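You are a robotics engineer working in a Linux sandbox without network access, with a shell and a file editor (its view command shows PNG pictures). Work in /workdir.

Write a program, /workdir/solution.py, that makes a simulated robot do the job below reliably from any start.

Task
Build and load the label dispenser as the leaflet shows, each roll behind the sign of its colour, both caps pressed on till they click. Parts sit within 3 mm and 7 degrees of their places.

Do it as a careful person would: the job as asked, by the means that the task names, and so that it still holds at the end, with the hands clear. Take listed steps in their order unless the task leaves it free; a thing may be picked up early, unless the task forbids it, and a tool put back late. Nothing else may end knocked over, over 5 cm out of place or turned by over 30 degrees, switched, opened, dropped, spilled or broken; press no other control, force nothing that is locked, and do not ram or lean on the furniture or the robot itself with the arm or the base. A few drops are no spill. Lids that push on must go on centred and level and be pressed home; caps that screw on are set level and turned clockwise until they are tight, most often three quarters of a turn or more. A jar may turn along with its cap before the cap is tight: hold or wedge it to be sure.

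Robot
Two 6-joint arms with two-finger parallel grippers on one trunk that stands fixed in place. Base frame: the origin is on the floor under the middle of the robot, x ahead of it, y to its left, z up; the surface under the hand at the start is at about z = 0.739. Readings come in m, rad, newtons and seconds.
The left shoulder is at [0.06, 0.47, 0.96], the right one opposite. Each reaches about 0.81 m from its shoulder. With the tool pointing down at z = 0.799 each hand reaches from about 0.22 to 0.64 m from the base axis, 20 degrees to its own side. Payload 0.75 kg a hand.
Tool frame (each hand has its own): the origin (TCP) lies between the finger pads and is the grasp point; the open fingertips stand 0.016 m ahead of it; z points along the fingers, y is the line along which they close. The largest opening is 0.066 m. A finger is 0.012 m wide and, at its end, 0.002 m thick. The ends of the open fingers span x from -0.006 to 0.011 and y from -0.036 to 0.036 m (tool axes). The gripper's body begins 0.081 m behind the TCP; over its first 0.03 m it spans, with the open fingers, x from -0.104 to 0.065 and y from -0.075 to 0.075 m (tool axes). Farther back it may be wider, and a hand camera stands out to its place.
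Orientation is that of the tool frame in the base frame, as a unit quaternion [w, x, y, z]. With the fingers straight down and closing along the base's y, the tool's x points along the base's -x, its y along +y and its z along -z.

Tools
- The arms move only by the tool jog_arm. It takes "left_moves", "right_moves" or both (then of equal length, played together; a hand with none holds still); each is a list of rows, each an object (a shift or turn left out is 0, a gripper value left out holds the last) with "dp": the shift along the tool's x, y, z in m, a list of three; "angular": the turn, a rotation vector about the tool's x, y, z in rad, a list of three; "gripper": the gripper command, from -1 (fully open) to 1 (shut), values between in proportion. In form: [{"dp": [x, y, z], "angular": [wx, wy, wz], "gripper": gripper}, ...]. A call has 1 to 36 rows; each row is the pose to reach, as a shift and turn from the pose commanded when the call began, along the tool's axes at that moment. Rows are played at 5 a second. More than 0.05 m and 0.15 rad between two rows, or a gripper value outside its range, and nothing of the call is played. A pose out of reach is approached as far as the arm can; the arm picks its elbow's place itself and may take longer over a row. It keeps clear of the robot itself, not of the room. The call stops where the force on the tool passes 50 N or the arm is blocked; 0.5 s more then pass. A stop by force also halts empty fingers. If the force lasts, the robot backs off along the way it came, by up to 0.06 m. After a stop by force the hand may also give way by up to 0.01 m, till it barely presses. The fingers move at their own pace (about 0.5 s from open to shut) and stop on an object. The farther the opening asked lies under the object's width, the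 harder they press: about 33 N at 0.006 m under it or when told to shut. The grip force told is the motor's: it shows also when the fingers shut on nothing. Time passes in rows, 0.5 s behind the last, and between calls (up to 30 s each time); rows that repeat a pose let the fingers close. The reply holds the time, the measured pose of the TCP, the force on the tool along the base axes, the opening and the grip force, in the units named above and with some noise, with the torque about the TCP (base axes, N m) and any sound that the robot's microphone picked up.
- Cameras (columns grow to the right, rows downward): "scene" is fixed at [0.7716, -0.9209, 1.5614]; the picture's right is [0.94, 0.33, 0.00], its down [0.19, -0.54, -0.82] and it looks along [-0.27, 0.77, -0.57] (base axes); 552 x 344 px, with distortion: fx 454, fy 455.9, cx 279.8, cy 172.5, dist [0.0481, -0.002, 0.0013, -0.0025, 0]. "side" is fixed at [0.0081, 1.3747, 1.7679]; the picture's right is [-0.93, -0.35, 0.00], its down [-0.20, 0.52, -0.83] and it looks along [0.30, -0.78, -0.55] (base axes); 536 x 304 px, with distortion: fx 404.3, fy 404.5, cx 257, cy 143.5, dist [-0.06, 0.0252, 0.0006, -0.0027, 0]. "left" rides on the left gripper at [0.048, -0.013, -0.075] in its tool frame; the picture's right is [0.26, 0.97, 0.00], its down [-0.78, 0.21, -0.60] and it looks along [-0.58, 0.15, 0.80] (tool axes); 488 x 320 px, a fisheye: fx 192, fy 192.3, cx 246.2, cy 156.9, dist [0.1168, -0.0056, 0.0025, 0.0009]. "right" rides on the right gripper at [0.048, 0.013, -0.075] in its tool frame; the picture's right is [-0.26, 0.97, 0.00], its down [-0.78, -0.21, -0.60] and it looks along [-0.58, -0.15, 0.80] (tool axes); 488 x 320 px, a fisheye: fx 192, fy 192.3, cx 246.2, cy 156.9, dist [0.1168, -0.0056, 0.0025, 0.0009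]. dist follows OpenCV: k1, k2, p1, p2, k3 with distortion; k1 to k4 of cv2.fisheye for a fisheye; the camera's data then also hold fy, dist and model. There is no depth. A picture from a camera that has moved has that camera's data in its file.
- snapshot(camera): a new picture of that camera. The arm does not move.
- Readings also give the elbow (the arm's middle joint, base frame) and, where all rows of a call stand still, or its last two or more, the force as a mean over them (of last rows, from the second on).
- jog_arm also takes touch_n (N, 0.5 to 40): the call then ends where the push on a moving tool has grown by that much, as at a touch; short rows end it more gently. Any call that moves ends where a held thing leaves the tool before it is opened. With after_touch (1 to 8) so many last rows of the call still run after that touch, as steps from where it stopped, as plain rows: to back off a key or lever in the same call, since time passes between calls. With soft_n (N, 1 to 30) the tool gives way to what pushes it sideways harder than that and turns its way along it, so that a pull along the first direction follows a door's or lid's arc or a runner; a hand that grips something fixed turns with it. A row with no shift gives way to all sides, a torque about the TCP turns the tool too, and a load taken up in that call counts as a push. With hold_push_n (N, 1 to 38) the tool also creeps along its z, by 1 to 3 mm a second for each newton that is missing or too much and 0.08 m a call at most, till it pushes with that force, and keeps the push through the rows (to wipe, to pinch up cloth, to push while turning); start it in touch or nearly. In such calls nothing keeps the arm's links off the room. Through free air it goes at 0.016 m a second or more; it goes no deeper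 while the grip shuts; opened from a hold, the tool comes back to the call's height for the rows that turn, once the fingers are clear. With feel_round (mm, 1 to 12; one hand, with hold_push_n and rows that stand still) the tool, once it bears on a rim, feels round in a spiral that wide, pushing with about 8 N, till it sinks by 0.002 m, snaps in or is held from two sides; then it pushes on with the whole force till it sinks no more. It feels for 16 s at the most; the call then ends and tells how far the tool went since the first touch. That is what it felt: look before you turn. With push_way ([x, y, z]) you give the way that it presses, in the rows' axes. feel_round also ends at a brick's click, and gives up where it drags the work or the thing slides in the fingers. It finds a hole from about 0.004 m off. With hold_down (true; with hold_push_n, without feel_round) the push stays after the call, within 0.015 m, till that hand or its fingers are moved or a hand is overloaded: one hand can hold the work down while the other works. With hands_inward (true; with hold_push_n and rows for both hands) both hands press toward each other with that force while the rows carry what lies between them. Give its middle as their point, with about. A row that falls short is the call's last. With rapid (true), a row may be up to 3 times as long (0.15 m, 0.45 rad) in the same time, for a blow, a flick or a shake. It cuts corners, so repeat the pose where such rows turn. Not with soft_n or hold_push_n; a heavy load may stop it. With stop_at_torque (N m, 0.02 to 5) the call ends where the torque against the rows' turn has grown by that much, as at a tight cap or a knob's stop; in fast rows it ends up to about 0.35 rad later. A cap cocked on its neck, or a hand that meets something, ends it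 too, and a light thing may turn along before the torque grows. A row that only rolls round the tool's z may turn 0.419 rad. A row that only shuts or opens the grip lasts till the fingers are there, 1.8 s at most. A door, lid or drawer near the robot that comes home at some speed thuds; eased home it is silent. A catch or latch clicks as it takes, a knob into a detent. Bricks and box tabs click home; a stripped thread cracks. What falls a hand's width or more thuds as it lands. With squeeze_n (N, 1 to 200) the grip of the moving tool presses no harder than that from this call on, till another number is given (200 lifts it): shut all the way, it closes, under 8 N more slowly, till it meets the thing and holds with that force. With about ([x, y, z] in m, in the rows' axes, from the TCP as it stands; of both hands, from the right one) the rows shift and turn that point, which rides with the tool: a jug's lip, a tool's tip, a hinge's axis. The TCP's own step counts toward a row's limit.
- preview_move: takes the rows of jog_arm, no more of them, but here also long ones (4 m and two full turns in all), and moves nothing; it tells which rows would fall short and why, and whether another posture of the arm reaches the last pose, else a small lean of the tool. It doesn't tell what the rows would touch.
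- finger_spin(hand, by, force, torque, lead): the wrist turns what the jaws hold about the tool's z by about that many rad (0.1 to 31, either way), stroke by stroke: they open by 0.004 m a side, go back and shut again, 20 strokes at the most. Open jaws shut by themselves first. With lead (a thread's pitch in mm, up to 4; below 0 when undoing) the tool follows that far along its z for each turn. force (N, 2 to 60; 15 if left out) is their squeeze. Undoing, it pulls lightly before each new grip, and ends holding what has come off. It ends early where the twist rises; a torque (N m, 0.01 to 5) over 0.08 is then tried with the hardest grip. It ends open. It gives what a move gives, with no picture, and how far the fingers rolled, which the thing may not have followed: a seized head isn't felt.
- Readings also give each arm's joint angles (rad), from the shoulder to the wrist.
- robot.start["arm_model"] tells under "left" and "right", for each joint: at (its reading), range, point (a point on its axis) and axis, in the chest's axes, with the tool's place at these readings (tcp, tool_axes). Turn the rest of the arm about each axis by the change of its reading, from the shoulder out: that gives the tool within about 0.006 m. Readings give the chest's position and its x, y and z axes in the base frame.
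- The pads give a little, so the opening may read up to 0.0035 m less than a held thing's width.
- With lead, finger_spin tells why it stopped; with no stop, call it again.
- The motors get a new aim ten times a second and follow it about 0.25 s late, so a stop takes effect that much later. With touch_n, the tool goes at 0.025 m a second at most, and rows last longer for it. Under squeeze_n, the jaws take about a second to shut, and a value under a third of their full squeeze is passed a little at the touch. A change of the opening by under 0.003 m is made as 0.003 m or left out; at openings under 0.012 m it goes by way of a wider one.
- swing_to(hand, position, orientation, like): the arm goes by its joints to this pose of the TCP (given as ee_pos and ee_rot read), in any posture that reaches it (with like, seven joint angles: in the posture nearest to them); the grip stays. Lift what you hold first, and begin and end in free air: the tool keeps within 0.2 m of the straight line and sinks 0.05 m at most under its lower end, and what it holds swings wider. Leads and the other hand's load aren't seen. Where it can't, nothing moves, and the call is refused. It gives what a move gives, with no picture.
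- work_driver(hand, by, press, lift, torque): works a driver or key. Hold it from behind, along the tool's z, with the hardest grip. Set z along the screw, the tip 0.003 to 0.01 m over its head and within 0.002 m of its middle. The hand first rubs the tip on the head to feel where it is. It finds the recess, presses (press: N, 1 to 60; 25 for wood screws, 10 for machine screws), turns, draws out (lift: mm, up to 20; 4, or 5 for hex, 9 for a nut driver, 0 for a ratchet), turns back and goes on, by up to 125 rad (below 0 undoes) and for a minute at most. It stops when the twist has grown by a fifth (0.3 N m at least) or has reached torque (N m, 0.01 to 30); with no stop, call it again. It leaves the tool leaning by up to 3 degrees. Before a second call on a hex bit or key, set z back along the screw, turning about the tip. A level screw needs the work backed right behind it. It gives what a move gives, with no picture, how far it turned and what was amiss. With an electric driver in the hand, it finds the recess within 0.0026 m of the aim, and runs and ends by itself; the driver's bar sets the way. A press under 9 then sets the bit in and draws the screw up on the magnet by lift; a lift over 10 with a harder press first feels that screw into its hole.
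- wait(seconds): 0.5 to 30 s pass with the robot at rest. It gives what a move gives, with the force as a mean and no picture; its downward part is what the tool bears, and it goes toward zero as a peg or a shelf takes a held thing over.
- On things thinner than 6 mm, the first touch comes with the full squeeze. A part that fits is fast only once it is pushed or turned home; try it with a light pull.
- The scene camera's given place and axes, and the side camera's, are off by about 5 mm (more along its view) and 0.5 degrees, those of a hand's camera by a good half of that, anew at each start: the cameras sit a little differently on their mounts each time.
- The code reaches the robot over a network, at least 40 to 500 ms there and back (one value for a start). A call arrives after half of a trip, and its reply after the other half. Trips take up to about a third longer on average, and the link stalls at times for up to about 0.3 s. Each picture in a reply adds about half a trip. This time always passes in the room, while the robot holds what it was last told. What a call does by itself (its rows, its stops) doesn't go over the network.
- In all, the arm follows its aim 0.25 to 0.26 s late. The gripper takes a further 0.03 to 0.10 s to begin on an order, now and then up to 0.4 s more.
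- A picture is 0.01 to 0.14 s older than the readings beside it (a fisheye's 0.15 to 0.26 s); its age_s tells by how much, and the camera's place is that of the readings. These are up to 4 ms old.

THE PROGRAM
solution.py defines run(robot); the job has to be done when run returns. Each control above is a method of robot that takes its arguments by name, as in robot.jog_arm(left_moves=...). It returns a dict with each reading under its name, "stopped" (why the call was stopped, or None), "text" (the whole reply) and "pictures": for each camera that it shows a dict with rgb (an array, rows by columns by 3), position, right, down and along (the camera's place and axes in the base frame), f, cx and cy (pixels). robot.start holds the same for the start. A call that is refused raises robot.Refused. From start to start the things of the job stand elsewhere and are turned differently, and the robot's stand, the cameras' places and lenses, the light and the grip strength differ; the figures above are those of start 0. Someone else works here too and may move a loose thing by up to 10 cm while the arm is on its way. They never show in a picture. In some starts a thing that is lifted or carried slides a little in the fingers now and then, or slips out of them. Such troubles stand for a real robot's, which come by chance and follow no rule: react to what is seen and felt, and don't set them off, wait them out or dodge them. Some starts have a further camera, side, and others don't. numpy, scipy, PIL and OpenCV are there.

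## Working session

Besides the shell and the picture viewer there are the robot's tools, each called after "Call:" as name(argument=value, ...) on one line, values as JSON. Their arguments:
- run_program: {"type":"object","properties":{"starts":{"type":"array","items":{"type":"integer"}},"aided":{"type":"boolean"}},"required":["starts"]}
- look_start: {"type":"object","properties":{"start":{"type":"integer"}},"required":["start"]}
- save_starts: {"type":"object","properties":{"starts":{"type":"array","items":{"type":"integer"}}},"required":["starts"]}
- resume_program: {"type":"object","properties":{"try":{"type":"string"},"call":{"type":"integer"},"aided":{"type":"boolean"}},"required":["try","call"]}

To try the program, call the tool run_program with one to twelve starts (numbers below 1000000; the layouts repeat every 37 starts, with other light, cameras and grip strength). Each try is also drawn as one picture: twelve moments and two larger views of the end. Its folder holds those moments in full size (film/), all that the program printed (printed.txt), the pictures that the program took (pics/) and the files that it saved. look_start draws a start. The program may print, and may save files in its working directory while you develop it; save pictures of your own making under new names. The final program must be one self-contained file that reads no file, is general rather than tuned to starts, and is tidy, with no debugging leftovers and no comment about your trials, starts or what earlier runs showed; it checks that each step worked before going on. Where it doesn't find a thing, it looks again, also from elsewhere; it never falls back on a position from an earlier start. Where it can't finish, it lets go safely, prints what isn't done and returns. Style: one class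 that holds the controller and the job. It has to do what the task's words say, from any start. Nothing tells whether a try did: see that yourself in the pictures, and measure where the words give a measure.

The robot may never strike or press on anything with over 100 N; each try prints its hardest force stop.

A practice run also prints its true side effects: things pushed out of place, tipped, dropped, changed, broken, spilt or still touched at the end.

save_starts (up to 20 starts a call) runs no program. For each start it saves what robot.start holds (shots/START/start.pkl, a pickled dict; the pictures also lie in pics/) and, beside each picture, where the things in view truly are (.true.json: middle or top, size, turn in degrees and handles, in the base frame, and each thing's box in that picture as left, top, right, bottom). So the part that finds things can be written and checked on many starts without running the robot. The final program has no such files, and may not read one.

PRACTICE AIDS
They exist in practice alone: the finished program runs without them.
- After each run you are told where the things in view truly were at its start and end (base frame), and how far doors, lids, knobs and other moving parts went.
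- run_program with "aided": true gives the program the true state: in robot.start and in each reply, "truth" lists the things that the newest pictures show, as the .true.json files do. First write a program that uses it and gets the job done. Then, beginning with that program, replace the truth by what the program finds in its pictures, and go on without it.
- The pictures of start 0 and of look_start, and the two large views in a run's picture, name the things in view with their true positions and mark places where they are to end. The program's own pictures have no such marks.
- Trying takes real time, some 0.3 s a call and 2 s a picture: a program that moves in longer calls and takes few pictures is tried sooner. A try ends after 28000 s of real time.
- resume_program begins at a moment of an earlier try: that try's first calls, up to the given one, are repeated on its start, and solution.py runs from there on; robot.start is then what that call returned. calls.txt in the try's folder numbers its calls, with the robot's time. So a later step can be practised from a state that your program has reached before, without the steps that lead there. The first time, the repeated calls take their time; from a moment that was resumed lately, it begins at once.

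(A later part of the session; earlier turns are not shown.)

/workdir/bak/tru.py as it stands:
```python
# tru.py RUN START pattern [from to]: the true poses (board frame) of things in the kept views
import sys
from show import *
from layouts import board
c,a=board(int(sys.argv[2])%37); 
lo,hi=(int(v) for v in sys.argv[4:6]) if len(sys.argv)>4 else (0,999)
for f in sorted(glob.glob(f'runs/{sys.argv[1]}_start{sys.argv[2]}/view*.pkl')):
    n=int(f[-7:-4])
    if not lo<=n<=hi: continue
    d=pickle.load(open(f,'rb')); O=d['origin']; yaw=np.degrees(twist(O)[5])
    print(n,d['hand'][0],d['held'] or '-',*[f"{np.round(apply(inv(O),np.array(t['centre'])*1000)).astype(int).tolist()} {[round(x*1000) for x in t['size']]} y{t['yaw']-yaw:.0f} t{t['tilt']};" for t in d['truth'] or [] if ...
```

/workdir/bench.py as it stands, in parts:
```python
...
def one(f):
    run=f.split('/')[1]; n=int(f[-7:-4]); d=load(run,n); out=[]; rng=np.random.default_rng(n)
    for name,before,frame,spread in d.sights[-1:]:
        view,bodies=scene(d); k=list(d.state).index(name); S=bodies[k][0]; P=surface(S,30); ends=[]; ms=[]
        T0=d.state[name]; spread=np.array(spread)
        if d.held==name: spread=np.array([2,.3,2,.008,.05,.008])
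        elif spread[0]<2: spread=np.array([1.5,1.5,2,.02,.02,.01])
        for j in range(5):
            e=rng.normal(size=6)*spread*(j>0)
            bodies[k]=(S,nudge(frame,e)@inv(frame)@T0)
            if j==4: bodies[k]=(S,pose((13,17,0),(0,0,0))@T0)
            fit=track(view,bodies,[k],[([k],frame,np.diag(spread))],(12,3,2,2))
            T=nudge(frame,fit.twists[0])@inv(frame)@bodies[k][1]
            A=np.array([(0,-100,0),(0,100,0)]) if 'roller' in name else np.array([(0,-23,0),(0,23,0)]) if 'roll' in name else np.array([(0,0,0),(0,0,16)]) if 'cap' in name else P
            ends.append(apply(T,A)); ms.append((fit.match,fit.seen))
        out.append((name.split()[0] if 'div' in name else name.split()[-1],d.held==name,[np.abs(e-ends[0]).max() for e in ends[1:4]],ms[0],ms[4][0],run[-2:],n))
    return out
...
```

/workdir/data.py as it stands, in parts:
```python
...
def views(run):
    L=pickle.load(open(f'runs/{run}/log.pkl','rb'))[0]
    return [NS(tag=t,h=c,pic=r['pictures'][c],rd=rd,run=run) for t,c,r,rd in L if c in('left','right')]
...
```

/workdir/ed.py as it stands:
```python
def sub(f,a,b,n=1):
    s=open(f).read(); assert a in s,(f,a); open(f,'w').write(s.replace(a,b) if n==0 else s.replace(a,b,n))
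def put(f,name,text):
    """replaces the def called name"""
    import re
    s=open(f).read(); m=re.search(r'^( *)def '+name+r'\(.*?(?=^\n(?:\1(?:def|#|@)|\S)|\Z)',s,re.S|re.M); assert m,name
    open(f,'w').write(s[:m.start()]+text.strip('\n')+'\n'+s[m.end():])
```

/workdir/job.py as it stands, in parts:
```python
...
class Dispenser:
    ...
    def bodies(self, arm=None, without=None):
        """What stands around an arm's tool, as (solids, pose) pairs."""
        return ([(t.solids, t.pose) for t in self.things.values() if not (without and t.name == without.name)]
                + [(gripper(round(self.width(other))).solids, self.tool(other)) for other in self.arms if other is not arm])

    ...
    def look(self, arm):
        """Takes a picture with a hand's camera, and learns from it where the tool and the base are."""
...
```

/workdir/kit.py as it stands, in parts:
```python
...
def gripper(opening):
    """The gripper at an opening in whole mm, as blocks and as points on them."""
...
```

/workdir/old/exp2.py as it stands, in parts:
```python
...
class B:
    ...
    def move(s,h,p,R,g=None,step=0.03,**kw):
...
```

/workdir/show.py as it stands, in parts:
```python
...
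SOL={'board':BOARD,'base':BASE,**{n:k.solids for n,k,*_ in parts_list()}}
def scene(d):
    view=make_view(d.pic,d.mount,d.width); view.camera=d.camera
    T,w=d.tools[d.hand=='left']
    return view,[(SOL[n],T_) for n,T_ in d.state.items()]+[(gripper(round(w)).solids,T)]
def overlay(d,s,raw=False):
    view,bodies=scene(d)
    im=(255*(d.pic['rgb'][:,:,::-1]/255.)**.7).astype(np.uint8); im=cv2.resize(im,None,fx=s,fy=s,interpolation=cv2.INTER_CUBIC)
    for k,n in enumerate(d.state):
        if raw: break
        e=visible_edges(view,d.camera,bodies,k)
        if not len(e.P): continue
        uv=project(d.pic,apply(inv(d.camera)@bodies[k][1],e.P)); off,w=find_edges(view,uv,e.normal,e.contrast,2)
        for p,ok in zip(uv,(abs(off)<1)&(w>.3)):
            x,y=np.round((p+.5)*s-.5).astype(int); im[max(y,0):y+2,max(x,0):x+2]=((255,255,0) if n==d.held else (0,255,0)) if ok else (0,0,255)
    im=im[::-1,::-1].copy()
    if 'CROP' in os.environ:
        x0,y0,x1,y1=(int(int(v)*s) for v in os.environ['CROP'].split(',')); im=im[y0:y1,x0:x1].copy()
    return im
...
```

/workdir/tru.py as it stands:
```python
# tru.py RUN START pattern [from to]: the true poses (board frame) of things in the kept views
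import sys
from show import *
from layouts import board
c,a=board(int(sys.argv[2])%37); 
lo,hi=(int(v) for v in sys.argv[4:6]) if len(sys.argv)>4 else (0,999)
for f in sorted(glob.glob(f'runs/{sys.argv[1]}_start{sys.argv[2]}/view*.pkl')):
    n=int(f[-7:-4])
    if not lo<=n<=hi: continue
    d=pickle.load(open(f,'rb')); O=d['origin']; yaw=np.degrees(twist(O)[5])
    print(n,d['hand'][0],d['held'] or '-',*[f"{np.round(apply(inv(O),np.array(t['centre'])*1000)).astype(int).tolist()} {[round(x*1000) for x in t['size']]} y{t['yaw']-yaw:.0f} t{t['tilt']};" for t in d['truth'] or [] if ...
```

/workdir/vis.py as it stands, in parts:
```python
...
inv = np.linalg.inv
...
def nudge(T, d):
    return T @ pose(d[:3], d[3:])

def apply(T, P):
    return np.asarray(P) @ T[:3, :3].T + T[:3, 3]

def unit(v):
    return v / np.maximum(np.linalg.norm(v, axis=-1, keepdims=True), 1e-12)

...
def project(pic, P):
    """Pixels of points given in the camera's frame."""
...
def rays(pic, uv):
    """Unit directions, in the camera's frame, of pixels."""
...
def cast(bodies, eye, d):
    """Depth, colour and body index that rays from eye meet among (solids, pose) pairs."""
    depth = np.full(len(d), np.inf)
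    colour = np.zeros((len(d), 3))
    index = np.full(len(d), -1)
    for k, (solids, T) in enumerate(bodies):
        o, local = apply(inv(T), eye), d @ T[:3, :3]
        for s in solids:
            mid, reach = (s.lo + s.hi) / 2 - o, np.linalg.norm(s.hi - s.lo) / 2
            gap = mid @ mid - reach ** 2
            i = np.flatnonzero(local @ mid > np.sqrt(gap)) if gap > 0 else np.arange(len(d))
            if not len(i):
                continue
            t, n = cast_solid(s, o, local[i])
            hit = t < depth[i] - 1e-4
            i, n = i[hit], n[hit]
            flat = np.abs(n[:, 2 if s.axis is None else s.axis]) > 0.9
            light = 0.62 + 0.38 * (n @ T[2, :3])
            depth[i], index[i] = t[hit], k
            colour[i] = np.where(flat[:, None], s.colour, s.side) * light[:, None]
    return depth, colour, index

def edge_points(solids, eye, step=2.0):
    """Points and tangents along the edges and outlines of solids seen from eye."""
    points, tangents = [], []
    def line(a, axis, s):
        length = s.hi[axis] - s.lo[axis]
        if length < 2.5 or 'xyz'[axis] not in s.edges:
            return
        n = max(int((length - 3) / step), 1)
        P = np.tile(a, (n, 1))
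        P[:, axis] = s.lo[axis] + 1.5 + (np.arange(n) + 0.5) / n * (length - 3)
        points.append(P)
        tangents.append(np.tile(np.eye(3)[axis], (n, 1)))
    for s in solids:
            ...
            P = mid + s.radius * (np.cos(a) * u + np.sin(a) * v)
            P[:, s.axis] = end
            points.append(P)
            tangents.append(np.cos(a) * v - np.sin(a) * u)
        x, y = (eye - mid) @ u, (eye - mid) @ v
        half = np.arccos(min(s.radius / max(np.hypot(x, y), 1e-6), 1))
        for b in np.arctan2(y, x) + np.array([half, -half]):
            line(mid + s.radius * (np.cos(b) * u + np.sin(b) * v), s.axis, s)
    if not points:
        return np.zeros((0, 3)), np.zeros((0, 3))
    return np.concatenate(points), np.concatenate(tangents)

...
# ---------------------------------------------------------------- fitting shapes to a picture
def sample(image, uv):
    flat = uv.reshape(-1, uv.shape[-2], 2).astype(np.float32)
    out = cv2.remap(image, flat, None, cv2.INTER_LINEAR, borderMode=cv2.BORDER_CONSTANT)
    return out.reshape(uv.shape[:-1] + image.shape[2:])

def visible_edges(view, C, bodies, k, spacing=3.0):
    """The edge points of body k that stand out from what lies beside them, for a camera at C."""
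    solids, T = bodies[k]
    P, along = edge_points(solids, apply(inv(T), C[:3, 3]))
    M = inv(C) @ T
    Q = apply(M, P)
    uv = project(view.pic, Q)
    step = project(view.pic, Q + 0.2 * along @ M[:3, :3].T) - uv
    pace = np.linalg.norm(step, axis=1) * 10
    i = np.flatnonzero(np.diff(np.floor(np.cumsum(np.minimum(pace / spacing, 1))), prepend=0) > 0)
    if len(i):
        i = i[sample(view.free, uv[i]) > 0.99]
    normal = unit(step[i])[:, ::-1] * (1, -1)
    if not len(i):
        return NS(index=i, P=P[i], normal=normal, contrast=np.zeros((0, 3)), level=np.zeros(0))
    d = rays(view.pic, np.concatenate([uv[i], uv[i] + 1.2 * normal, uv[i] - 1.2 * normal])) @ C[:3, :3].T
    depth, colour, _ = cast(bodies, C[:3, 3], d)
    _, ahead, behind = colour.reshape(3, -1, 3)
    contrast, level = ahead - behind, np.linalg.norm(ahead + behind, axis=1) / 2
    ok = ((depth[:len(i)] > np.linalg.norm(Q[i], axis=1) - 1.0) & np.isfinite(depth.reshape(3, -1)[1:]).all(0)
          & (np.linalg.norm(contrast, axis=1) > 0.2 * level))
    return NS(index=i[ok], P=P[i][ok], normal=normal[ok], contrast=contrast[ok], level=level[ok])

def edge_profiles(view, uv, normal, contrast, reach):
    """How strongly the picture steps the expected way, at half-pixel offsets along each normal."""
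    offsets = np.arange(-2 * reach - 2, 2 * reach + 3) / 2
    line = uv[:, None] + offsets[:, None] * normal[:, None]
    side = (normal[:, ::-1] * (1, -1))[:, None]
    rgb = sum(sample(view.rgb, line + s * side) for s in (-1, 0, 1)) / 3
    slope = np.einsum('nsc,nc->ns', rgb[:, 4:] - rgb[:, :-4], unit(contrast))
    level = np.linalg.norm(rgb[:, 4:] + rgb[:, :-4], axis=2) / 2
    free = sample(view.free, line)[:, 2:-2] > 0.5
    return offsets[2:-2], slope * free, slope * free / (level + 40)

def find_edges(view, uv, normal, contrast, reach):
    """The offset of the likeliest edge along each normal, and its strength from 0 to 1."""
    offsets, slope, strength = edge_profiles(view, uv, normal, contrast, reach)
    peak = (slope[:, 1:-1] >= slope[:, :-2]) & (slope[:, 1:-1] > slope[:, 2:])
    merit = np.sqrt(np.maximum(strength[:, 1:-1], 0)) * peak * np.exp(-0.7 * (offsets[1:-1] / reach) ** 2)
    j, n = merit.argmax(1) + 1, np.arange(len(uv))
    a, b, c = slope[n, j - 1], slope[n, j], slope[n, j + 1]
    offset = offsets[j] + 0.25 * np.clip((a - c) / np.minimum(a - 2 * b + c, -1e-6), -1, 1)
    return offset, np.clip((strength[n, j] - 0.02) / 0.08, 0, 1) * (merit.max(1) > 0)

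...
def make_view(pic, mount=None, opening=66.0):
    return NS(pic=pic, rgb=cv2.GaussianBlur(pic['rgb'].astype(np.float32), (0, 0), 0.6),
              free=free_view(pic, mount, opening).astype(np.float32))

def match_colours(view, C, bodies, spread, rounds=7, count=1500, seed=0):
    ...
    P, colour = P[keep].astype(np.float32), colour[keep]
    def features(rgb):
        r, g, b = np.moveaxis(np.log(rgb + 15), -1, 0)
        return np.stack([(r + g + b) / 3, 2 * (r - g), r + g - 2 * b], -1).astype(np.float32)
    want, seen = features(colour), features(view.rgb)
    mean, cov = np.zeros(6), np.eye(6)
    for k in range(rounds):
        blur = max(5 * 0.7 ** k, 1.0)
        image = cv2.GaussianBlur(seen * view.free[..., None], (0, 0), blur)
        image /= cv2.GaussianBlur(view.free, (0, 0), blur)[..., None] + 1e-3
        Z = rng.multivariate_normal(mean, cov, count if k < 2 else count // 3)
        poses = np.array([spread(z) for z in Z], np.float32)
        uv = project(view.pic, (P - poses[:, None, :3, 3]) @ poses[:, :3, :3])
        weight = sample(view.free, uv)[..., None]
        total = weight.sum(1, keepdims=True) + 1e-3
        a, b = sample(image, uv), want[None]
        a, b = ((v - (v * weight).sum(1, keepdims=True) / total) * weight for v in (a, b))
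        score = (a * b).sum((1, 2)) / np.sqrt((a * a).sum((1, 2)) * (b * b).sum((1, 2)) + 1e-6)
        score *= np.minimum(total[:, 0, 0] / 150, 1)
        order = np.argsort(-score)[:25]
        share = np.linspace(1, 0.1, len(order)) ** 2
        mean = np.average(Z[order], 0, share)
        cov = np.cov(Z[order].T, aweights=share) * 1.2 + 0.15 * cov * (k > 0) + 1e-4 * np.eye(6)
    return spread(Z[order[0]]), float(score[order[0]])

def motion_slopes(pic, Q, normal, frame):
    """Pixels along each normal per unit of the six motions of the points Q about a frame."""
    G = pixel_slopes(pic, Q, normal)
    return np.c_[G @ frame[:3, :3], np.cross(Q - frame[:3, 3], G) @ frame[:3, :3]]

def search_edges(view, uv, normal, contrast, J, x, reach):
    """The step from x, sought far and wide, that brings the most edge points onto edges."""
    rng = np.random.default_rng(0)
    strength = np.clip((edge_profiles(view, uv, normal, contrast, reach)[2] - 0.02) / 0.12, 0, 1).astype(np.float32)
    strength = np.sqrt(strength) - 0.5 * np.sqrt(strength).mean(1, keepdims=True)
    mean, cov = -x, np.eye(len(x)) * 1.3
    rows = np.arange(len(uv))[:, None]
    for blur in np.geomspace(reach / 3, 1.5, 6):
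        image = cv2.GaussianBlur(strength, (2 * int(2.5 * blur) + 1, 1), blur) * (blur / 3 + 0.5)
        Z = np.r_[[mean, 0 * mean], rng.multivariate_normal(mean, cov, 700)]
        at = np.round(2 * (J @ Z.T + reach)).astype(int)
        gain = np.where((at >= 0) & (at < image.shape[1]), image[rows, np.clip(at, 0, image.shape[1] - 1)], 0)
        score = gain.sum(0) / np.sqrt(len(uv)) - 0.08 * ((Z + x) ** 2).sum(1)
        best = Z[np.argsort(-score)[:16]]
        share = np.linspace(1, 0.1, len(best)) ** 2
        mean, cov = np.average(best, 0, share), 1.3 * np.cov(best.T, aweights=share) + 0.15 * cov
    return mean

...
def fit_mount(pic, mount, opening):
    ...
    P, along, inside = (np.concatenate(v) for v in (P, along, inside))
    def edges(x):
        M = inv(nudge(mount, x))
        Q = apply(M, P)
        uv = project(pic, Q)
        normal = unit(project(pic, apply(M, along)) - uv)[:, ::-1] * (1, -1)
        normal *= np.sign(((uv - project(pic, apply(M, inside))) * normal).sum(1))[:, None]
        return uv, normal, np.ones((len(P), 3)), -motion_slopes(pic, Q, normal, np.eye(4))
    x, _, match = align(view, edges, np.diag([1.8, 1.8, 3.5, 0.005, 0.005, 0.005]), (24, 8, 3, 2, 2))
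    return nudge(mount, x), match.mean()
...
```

View /workdir/v/a.png

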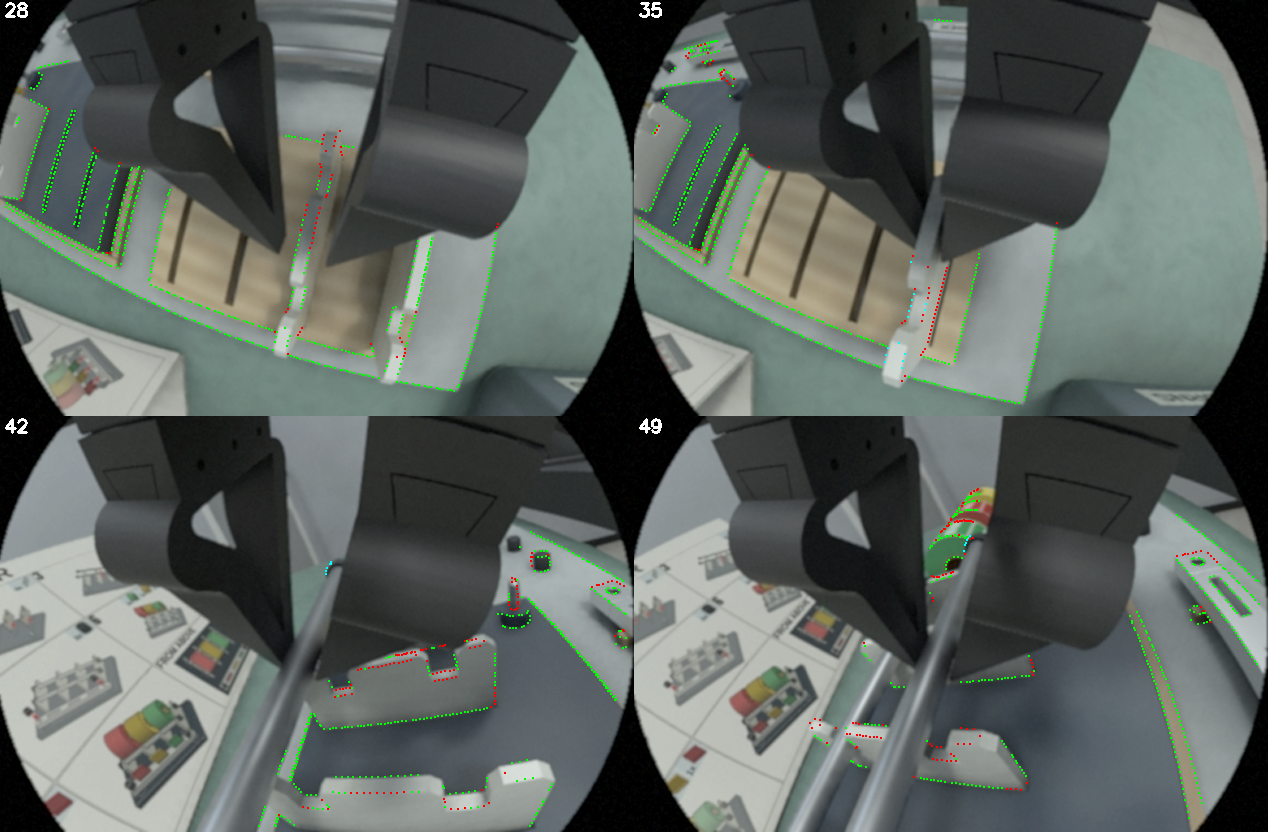

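```bash
cd /workdir && python - <<'E'
from ed import *
put('vis.py','visible_edges','''
def features(rgb):
    """Brightness and two hues, on a logarithmic scale."""
    r, g, b = np.moveaxis(np.log(rgb + 15), -1, 0)
    return np.stack([(r + g + b) / 3, 2 * (r - g), r + g - 2 * b], -1).astype(np.float32)

def visible_edges(view, bodies, k, spacing=3.0):
    """The edge points of body k that stand out in a view.

    Their contrast is the step in features across them, and how much shadows may add to that in brightness."""
    (solids, T), C = bodies[k], view.camera
    P, along, short = edge_points(solids, apply(inv(T), C[:3, 3]))
    M = inv(C) @ T
    Q = apply(M, P)
    uv = project(view.pic, Q)
    step = project(view.pic, Q + 0.2 * along @ M[:3, :3].T) - uv
    pace = np.linalg.norm(step, axis=1) * np.where(short, 20, 10)
    i = np.flatnonzero((np.diff(np.floor(np.cumsum(np.minimum(pace / spacing, 1))), prepend=0) > 0)
                       & (sample(view.free, uv) > 0.99))
    normal = unit(step[i])[:, ::-1] * (1, -1)
    d = rays(view.pic, np.concatenate([uv[i], uv[i] + 1.2 * normal, uv[i] - 1.2 * normal])) @ C[:3, :3].T
    depth, colour, _ = cast(bodies + view.others, C[:3, 3], d)
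    (depth, ahead, behind), look = depth.reshape(3, len(i)), features(colour).reshape(3, len(i), 3)
    gap = np.abs(np.minimum(ahead, 1e4) - np.minimum(behind, 1e4))
    contrast = np.c_[look[1] - look[2], np.select([gap < 6, gap < 5e3], [0.2, 0.5], 1.5)]
    ok = (depth > np.linalg.norm(Q[i], axis=1) - 1.0) & ((np.linalg.norm(contrast[:, :3], axis=1) > 0.25) | (gap > 5e3))
    return NS(P=P[i][ok], normal=normal[ok], contrast=contrast[ok], owner=np.full(ok.sum(), k))
''')
put('vis.py','edge_profiles','''
def edge_profiles(view, uv, normal, contrast, reach):
    """How steeply the picture steps at half-pixel offsets along each normal, and how strongly in the expected way."""
    line = uv[:, None] + np.arange(-2 * reach - 2, 2 * reach + 3)[:, None] / 2 * normal[:, None]
    side = (normal[:, ::-1] * (1, -1))[:, None]
    rgb = sum(sample(view.rgb, line + s * side) for s in (-1, 0, 1)) / 3
    slope = np.linalg.norm(rgb[:, 4:] - rgb[:, :-4], axis=2) * (sample(view.free, line)[:, 2:-2] > 0.5)
    level = np.linalg.norm(rgb[:, 4:] + rgb[:, :-4], axis=2) / 2
    step = (features(rgb[:, 4:]) - features(rgb[:, :-4])) / 0.6
    wanted, leeway = contrast[:, None, :3], contrast[:, None, 3:]
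    wanted = wanted + np.clip(step - wanted, -leeway, leeway) * (1, 0, 0)
    likeness = (unit(step) * wanted).sum(2) / np.hypot(np.linalg.norm(wanted, axis=2), 0.15)
    return np.stack([slope, slope / (level + 40) * np.maximum(likeness, 0)])
''')
put('vis.py','find_edges','''
def find_edges(slope, strength, reach):
    """The offset of the likeliest edge in each profile, and its strength from 0 to 1."""
    offsets = np.arange(-2 * reach, 2 * reach + 1) / 2
    peak = (slope[:, 1:-1] >= slope[:, :-2]) & (slope[:, 1:-1] > slope[:, 2:])
    merit = np.sqrt(strength[:, 1:-1]) * peak * np.exp(-0.7 * (offsets[1:-1] / reach) ** 2)
    j, n = merit.argmax(1) + 1, np.arange(len(slope))
    a, b, c = slope[n, j - 1], slope[n, j], slope[n, j + 1]
    offset = offsets[j] + 0.25 * np.clip((a - c) / np.minimum(a - 2 * b + c, -1e-6), -1, 1)
    return offset, np.clip((strength[n, j] - 0.02) / 0.06, 0, 1) * (merit.max(1) > 0)
''')
put('vis.py','sample','''
def sample(image, uv):
    shape = uv.shape[:-1] + image.shape[2:]
    if not uv.size:
        return np.zeros(shape, np.float32)
    flat = uv.reshape(-1, uv.shape[-2], 2).astype(np.float32)
    return cv2.remap(image, flat, None, cv2.INTER_LINEAR, borderMode=cv2.BORDER_CONSTANT).reshape(shape)
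''')
sub('vis.py','''    def features(rgb):
        r, g, b = np.moveaxis(np.log(rgb + 15), -1, 0)
        return np.stack([(r + g + b) / 3, 2 * (r - g), r + g - 2 * b], -1).astype(np.float32)
''','')
sub('vis.py',"def search_edges(view, uv, normal, contrast, J, x, reach):","def search_edges(strength, J, x, reach):")
sub('vis.py',"np.clip((edge_profiles(view, uv, normal, contrast, reach)[2] - 0.02) / 0.12, 0, 1)","np.clip((strength - 0.02) / 0.1, 0, 1)")
sub('vis.py',"rows = np.arange(len(uv))[:, None]","rows = np.arange(len(J))[:, None]")
sub('vis.py',"np.sqrt(len(uv)) - 0.08","np.sqrt(len(J)) - 0.08")
put('vis.py','align','''
def align(edges, spread, reaches, noise=1.0):
    """Fits the motions spread @ x, x being standard normal, for which a model's edges lie on those of pictures.

    edges(motions, reach) gives the edges' profiles and how they move. Gives the motions, their covariance
    and, for each edge point, how well it lies on an edge."""
    eye = np.eye(len(spread))
    x, cov, match = np.zeros(len(spread)), eye, np.zeros(0)
    for reach in reaches:
        (slope, strength), J = edges(spread @ x, reach)
        J = J @ spread
        if len(J) < 4:
            match = np.zeros(len(J))
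            break
        if reach > 5:
            x = x + search_edges(strength, J, x, reach)
            continue
        offset, weight = find_edges(slope, strength, reach)
        step = np.zeros(len(x))
        for scale in (reach / 2, reach / 3, reach / 4, reach / 4):
            w = weight / (1 + ((offset - J @ step) / scale) ** 2) / noise ** 2
            cov = inv(J.T @ (J * w[:, None]) + eye)
            step = cov @ (J.T @ (w * offset) - x)
        x = x + step
        match = weight * (np.abs(offset - J @ step) < 1.0)
    return spread @ x, spread @ cov @ spread.T, match
''')
sub('vis.py',"""    def edges(x):
        M = inv(nudge(mount, x))""","""    def edges(x, reach):
        M = inv(nudge(mount, x))""")
sub('vis.py',"        return uv, normal, np.ones((len(P), 3)), -motion_slopes(pic, Q, normal, np.eye(4))\n    x, _, match = align(view, edges,",
"        return edge_profiles(view, uv, normal, np.eye(4)[:1], reach), -motion_slopes(pic, Q, normal, np.eye(4))\n    x, _, match = align(edges,")
put('vis.py','track','''
def track(views, bodies, used, motions, reaches, noise=1.0):
    """Fits motions of (solids, pose) bodies to the edges that those numbered in used show in views.

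    A motion is (numbers of the bodies that it moves, its frame, its 6x6 spread in that frame).
    Gives each motion as a twist in its frame, the first one's covariance, the number of edge points
    in view and the share of them that were found."""
    memory = [NS(x=None) for _ in views]

    def edges(x, reach):
        poses, frames, profiles = np.array([T for _, T in bodies]), [], []
        for (members, F, _), d in reversed(list(zip(motions, x.reshape(-1, 6)))):
            poses[members] = nudge(F, d) @ inv(F) @ poses[members]
            frames.insert(0, nudge(F, d))
        for view, last in zip(views, memory):
            if last.x is None or np.abs(last.J @ (x - last.x)).max(initial=0) > 2.5:
                moved = [(solids, T) for (solids, _), T in zip(bodies, poses)]
                sets = [vars(visible_edges(view, moved, k)) for k in used]
                vars(last).update({key: np.concatenate([s[key] for s in sets]) for key in sets[0]}, x=x)
            M = (inv(view.camera) @ poses)[last.owner]
            Q = np.einsum('nij,nj->ni', M[:, :3, :3], last.P) + M[:, :3, 3]
            last.J = np.hstack([motion_slopes(view.pic, Q, last.normal, inv(view.camera) @ F) * np.isin(last.owner, members)[:, None]
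                                for (members, _, _), F in zip(motions, frames)])
            profiles.append(edge_profiles(view, project(view.pic, Q), last.normal, last.contrast, reach))
        return np.concatenate(profiles, 1), np.concatenate([last.J for last in memory])
    x, cov, match = align(edges, block_diag(*(spread for _, _, spread in motions)), reaches, noise)
    return NS(twists=x.reshape(-1, 6), cov=cov[:6, :6], seen=len(match), match=match.sum() / max(len(match), 1))
''')
sub('vis.py',"    colour = np.zeros((len(d), 3))","    colour = np.full((len(d), 3), 90.0)")
sub('vis.py',"return NS(pic=pic, rgb=","return NS(pic=pic, others=[], rgb=")
sub('vis.py','''"""Points and tangents along the edges and outlines of solids seen from eye."""
    points, tangents = [], []''','''"""Points along the edges and outlines of solids seen from eye, their tangents, and whether their edge is short."""
    found = []
''')
sub('vis.py',"""        n = max(int((length - 3) / step), 1)
""","""        n = max(int((length - 3) / step), 2)
""")
sub('vis.py',"""        points.append(P)
        tangents.append(np.tile(np.eye(3)[axis], (n, 1)))""","""        found.append((P, np.tile(np.eye(3)[axis], (n, 1)), np.full(n, n == 2)))""")
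sub('vis.py',"""            points.append(P)
            tangents.append(np.cos(a) * v - np.sin(a) * u)""","""            found.append((P, np.cos(a) * v - np.sin(a) * u, np.full(len(P), s.radius < 10)))""")
sub('vis.py',"""    if not points:
        return np.zeros((0, 3)), np.zeros((0, 3))
    return np.concatenate(points), np.concatenate(tangents)""","""    return [np.concatenate(column) for column in zip(*found)]""")
sub('vis.py',"if length < 2.5 or","if length < 4 or")
sub('show.py',"""    return view,[(SOL[n],T_) for n,T_ in d.state.items()]+[(gripper(round(w)).solids,T)]""","""    view.others=[(gripper(round(w)).solids,T)]
    return view,[(SOL[n],T_) for n,T_ in d.state.items()]""")
sub('show.py',"visible_edges(view,d.camera,bodies,k)","visible_edges(view,bodies,k)")
sub('show.py',"find_edges(view,uv,e.normal,e.contrast,2)","find_edges(*edge_profiles(view,uv,e.normal,e.contrast,2),2)")
sub('bench.py',"track(view,bodies,[k],[([k],frame,np.diag(spread))],(12,3,2,2))","track([view],bodies,[k],[([k],frame,np.diag(spread))],(12,3,2,2),.7)")
E
export OMP_NUM_THREADS=1; python bench.py 1
```

```text
bar     rest n  9 err 0.41 >1.5: 0.00 >3: 0.00 match 0.90 0.96 seen 167 285 wrong 0.35 0.44 [('t6', 46), ('t6', 45)]
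bar     held n 10 err 0.22 >1.5: 0.27 >3: 0.20 match 0.68 0.88 seen 154 253 wrong 0.24 0.33 [('t6', 47), ('t6', 48)]
cap     rest n 18 err 0.34 >1.5: 0.00 >3: 0.00 match 0.77 0.81 seen 31 44 wrong 0.09 0.26 [('t6', 64), ('t6', 56)]
cap     held n 20 err 0.47 >1.5: 0.20 >3: 0.05 match 0.61 0.73 seen 21 23 wrong 0.11 0.28 [('t1', 63), ('t3', 68)]
divider rest n 62 err 1.29 >1.5: 0.47 >3: 0.19 match 0.57 0.80 seen 47 77 wrong 0.03 0.66 [('t3', 34), ('t6', 18)]
divider held n 62 err 1.43 >1.5: 0.46 >3: 0.13 match 0.52 0.88 seen 45 79 wrong 0.02 0.63 [('t1', 13), ('t1', 10)]
roll    rest n 30 err 0.18 >1.5: 0.01 >3: 0.00 match 0.38 0.94 seen 120 142 wrong 0.22 0.63 [('t6', 84), ('t6', 74)]
roll    held n 29 err 0.15 >1.5: 0.07 >3: 0.07 match 0.17 0.86 seen 105 121 wrong 0.24 0.35 [('t6', 73), ('t6', 72)]
roller  rest n 19 err 1.93 >1.5: 0.74 >3: 0.35 match 0.62 0.87 seen 14 32 wrong 0.22 0.61 [('t6', 44), ('t1', 46)]
roller  held n 18 err 2.68 >1.5: 0.81 >3: 0.41 match 0.00 0.87 seen 9 14 wrong 0.20 0.45 [('t2', 42), ('t3', 47)]
sign    rest n 14 err 0.79 >1.5: 0.12 >3: 0.02 match 0.69 0.89 seen 30 46 wrong 0.15 0.70 [('t1', 90), ('t3', 95)]
sign    held n 12 err 0.93 >1.5: 0.19 >3: 0.00 match 0.57 0.75 seen 21 34 wrong 0.29 0.45 [('t1', 93), ('t1', 85)]
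15.657272815704346
```

```bash
cd /workdir && grep -v 'joints allow' runs/013_start3/printed.txt | sed -n '/plan left cap/,/plan yellow roll/p' | grep -v -e ' look ' -e settle | cut -c1-190; python tru.py 013 3 cap 60 75 | cut -c1-150; python tru.py 013 3 'guide' 60 75 | tail -3
```

```text
450 plan left cap 2.9s cost 4.0 right at [-0.  0. 13.] dir [-7.  7.] cam 82
463     sight left cap True 39 0.8 [-0.2 -0.4 0.0 | -0 0 -0] at [-100.2 -200.4 0.0 | -0 0 -0]
467     sight left cap True 45 0.85 [0.0 -0.2 0.0 | 0 0 -0] at [-100.2 -200.7 0.0 | -0 0 -0]
473     sight left cap True 28 0.84 [0.2 0.1 -0.5 | 0 1 -0] at [-100.2 -200.0 25.4 | 3 0 7]
473   TOOK left cap w 18.0 slip [-0.6 0.5 -1.1 | -0 -0 -0]
473 plan left cap 0.1s cost 3.0 right at [-0.6  0.5 11.9] dir [-7.   7.1] cam 82
491     sight left cap True 27 0.72 [-0.0 0.0 0.0 | -0 2 -0] at [-25.2 97.3 76.9 | -8 -5 -1566]
493     sight left cap True 25 0.69 [-0.0 0.0 -0.0 | 0 1 0] at [-25.0 99.0 60.6 | -8 -2 -1579]
500   LOWER 7:(0.2 -1.1 6.1 F1) 4:(-0.2 -1.2 2.6 F2) 1:(0.3 -0.8 1.6 F3) -0:(0.5 -0.6 1.3 F10)  -2 1 -3]
505 TEXT heard: snap
511     sight left cap True 43 0.79 [1.0 0.0 0.4 | -2 3 0] at [-23.9 98.1 40.4 | 0 3 -1576]
511 SAVED 8 call 257
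511 plan right cap 2.2s cost 2.3 right at [ 0.  0. 13.] dir [0. 0.] cam 75
524     sight right cap True 42 0.79 [-0.1 -0.2 0.1 | -0 -0 -0] at [-100.1 -270.2 0.1 | -0 -0 -0]
525     sight right cap True 47 0.81 [0.0 0.0 0.0 | -0 0 0] at [-100.1 -270.2 0.1 | -0 0 -0]
531     sight right cap True 29 0.69 [-0.5 0.0 -0.3 | -0 2 0] at [-99.0 -269.7 25.3 | -5 1 19]
531   TOOK right cap w 17.6 slip [0.4 0.5 0.7 | 4 -3 0]
531 plan right cap 0.0s cost 0.5 right at [ 0.3  0.5 13.7] dir [ 0.1 -0. ] cam 75
535     sight right cap True 28 0.71 [-0.0 0.0 0.1 | -0 -3 0] at [-25.9 -99.2 79.0 | 5 -2 521]
536     sight right cap True 26 0.62 [0.0 -0.0 -0.0 | -0 -0 -0] at [-26.0 -99.6 60.5 | 0 2 521]
543   LOWER 8:(0.6 0.7 8.1 F3) 4:(1.1 1.6 5.2 F3) 1:(0.9 1.5 1.8 F3) 0:(0.9 1.5 1.6 F6)  4 -4 -1]
558     sight right cap True 46 0.81 [1.7 0.4 2.6 | 1 2 -0] at [-24.4 -98.7 42.8 | 0 2 526]
558 SAVED 9 call 288
558 plan yellow roll 0.1s cost 0.6 right at [ 0.  0. 28.] dir [9.9 0. ] cam 82
60 r left cap [-106, -199, 35] [19, 19, 18] y-90 t0; [-106, -269, 10] [19, 19, 18] y-90 t0;
61 r left cap [-32, 99, 85] [19, 19, 18] y180 t0; [-106, -269, 10] [19, 19, 18] y-90 t0;
62 r left cap [-31, 101, 68] [19, 19, 18] y180 t0; [-106, -269, 10] [19, 19, 18] y-90 t0;
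63 r - [-31, 99, 48] [19, 19, 18] y180 t0; [-106, -269, 10] [19, 19, 18] y-90 t0;
64 r - [-31, 100, 48] [19, 19, 18] y180 t0; [-106, -269, 10] [19, 19, 18] y-90 t0;
65 r - [-31, 100, 48] [19, 19, 18] y180 t0; [-106, -269, 10] [19, 19, 18] y-90 t0;
66 r right cap [-31, 100, 48] [19, 19, 18] y180 t0; [-104, -269, 35] [19, 19, 18] y-89 t0;
67 r right cap [-31, 100, 48] [19, 19, 18] y180 t0; [-31, -98, 87] [19, 19, 18] y-61 t0;
68 r right cap [-31, 100, 48] [19, 19, 18] y180 t0; [-31, -98, 69] [19, 19, 18] y-61 t0;
69 r - [-31, 99, 48] [19, 19, 18] y180 t0; [-29, -97, 50] [19, 19, 18] y-70 t0;
70 r - [-31, 99, 48] [19, 19, 18] y180 t0; [-29, -97, 50] [19, 19, 18] y-70 t0;
71 r - [-30, 99, 48] [19, 19, 18] y180 t0; [-29, -97, 50] [19, 19, 18] y-70 t0;
72 r yellow roll [-30, 99, 49] [19, 19, 18] y180 t0; [-29, -97, 50] [19, 19, 18] y-70 t0;
73 r yellow roll [-30, 99, 49] [19, 19, 18] y180 t0; [-29, -97, 50] [19, 19, 18] y-70 t0;
74 r yellow roll [-30, 99, 48] [19, 19, 18] y180 t0; [-29, -97, 50] [19, 19, 18] y-70 t0;
75 r - [-30, 99, 48] [19, 19, 18] y180 t0; [-28, -97, 50] [19, 19, 18] y-70 t0;
73 r yellow roll [-30, 1, 34] [220, 24, 12] y-90 t0;
74 r yellow roll [-30, 1, 34] [220, 24, 12] y-90 t0;
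75 r - [-30, 1, 34] [220, 24, 12] y-90 t0;
```

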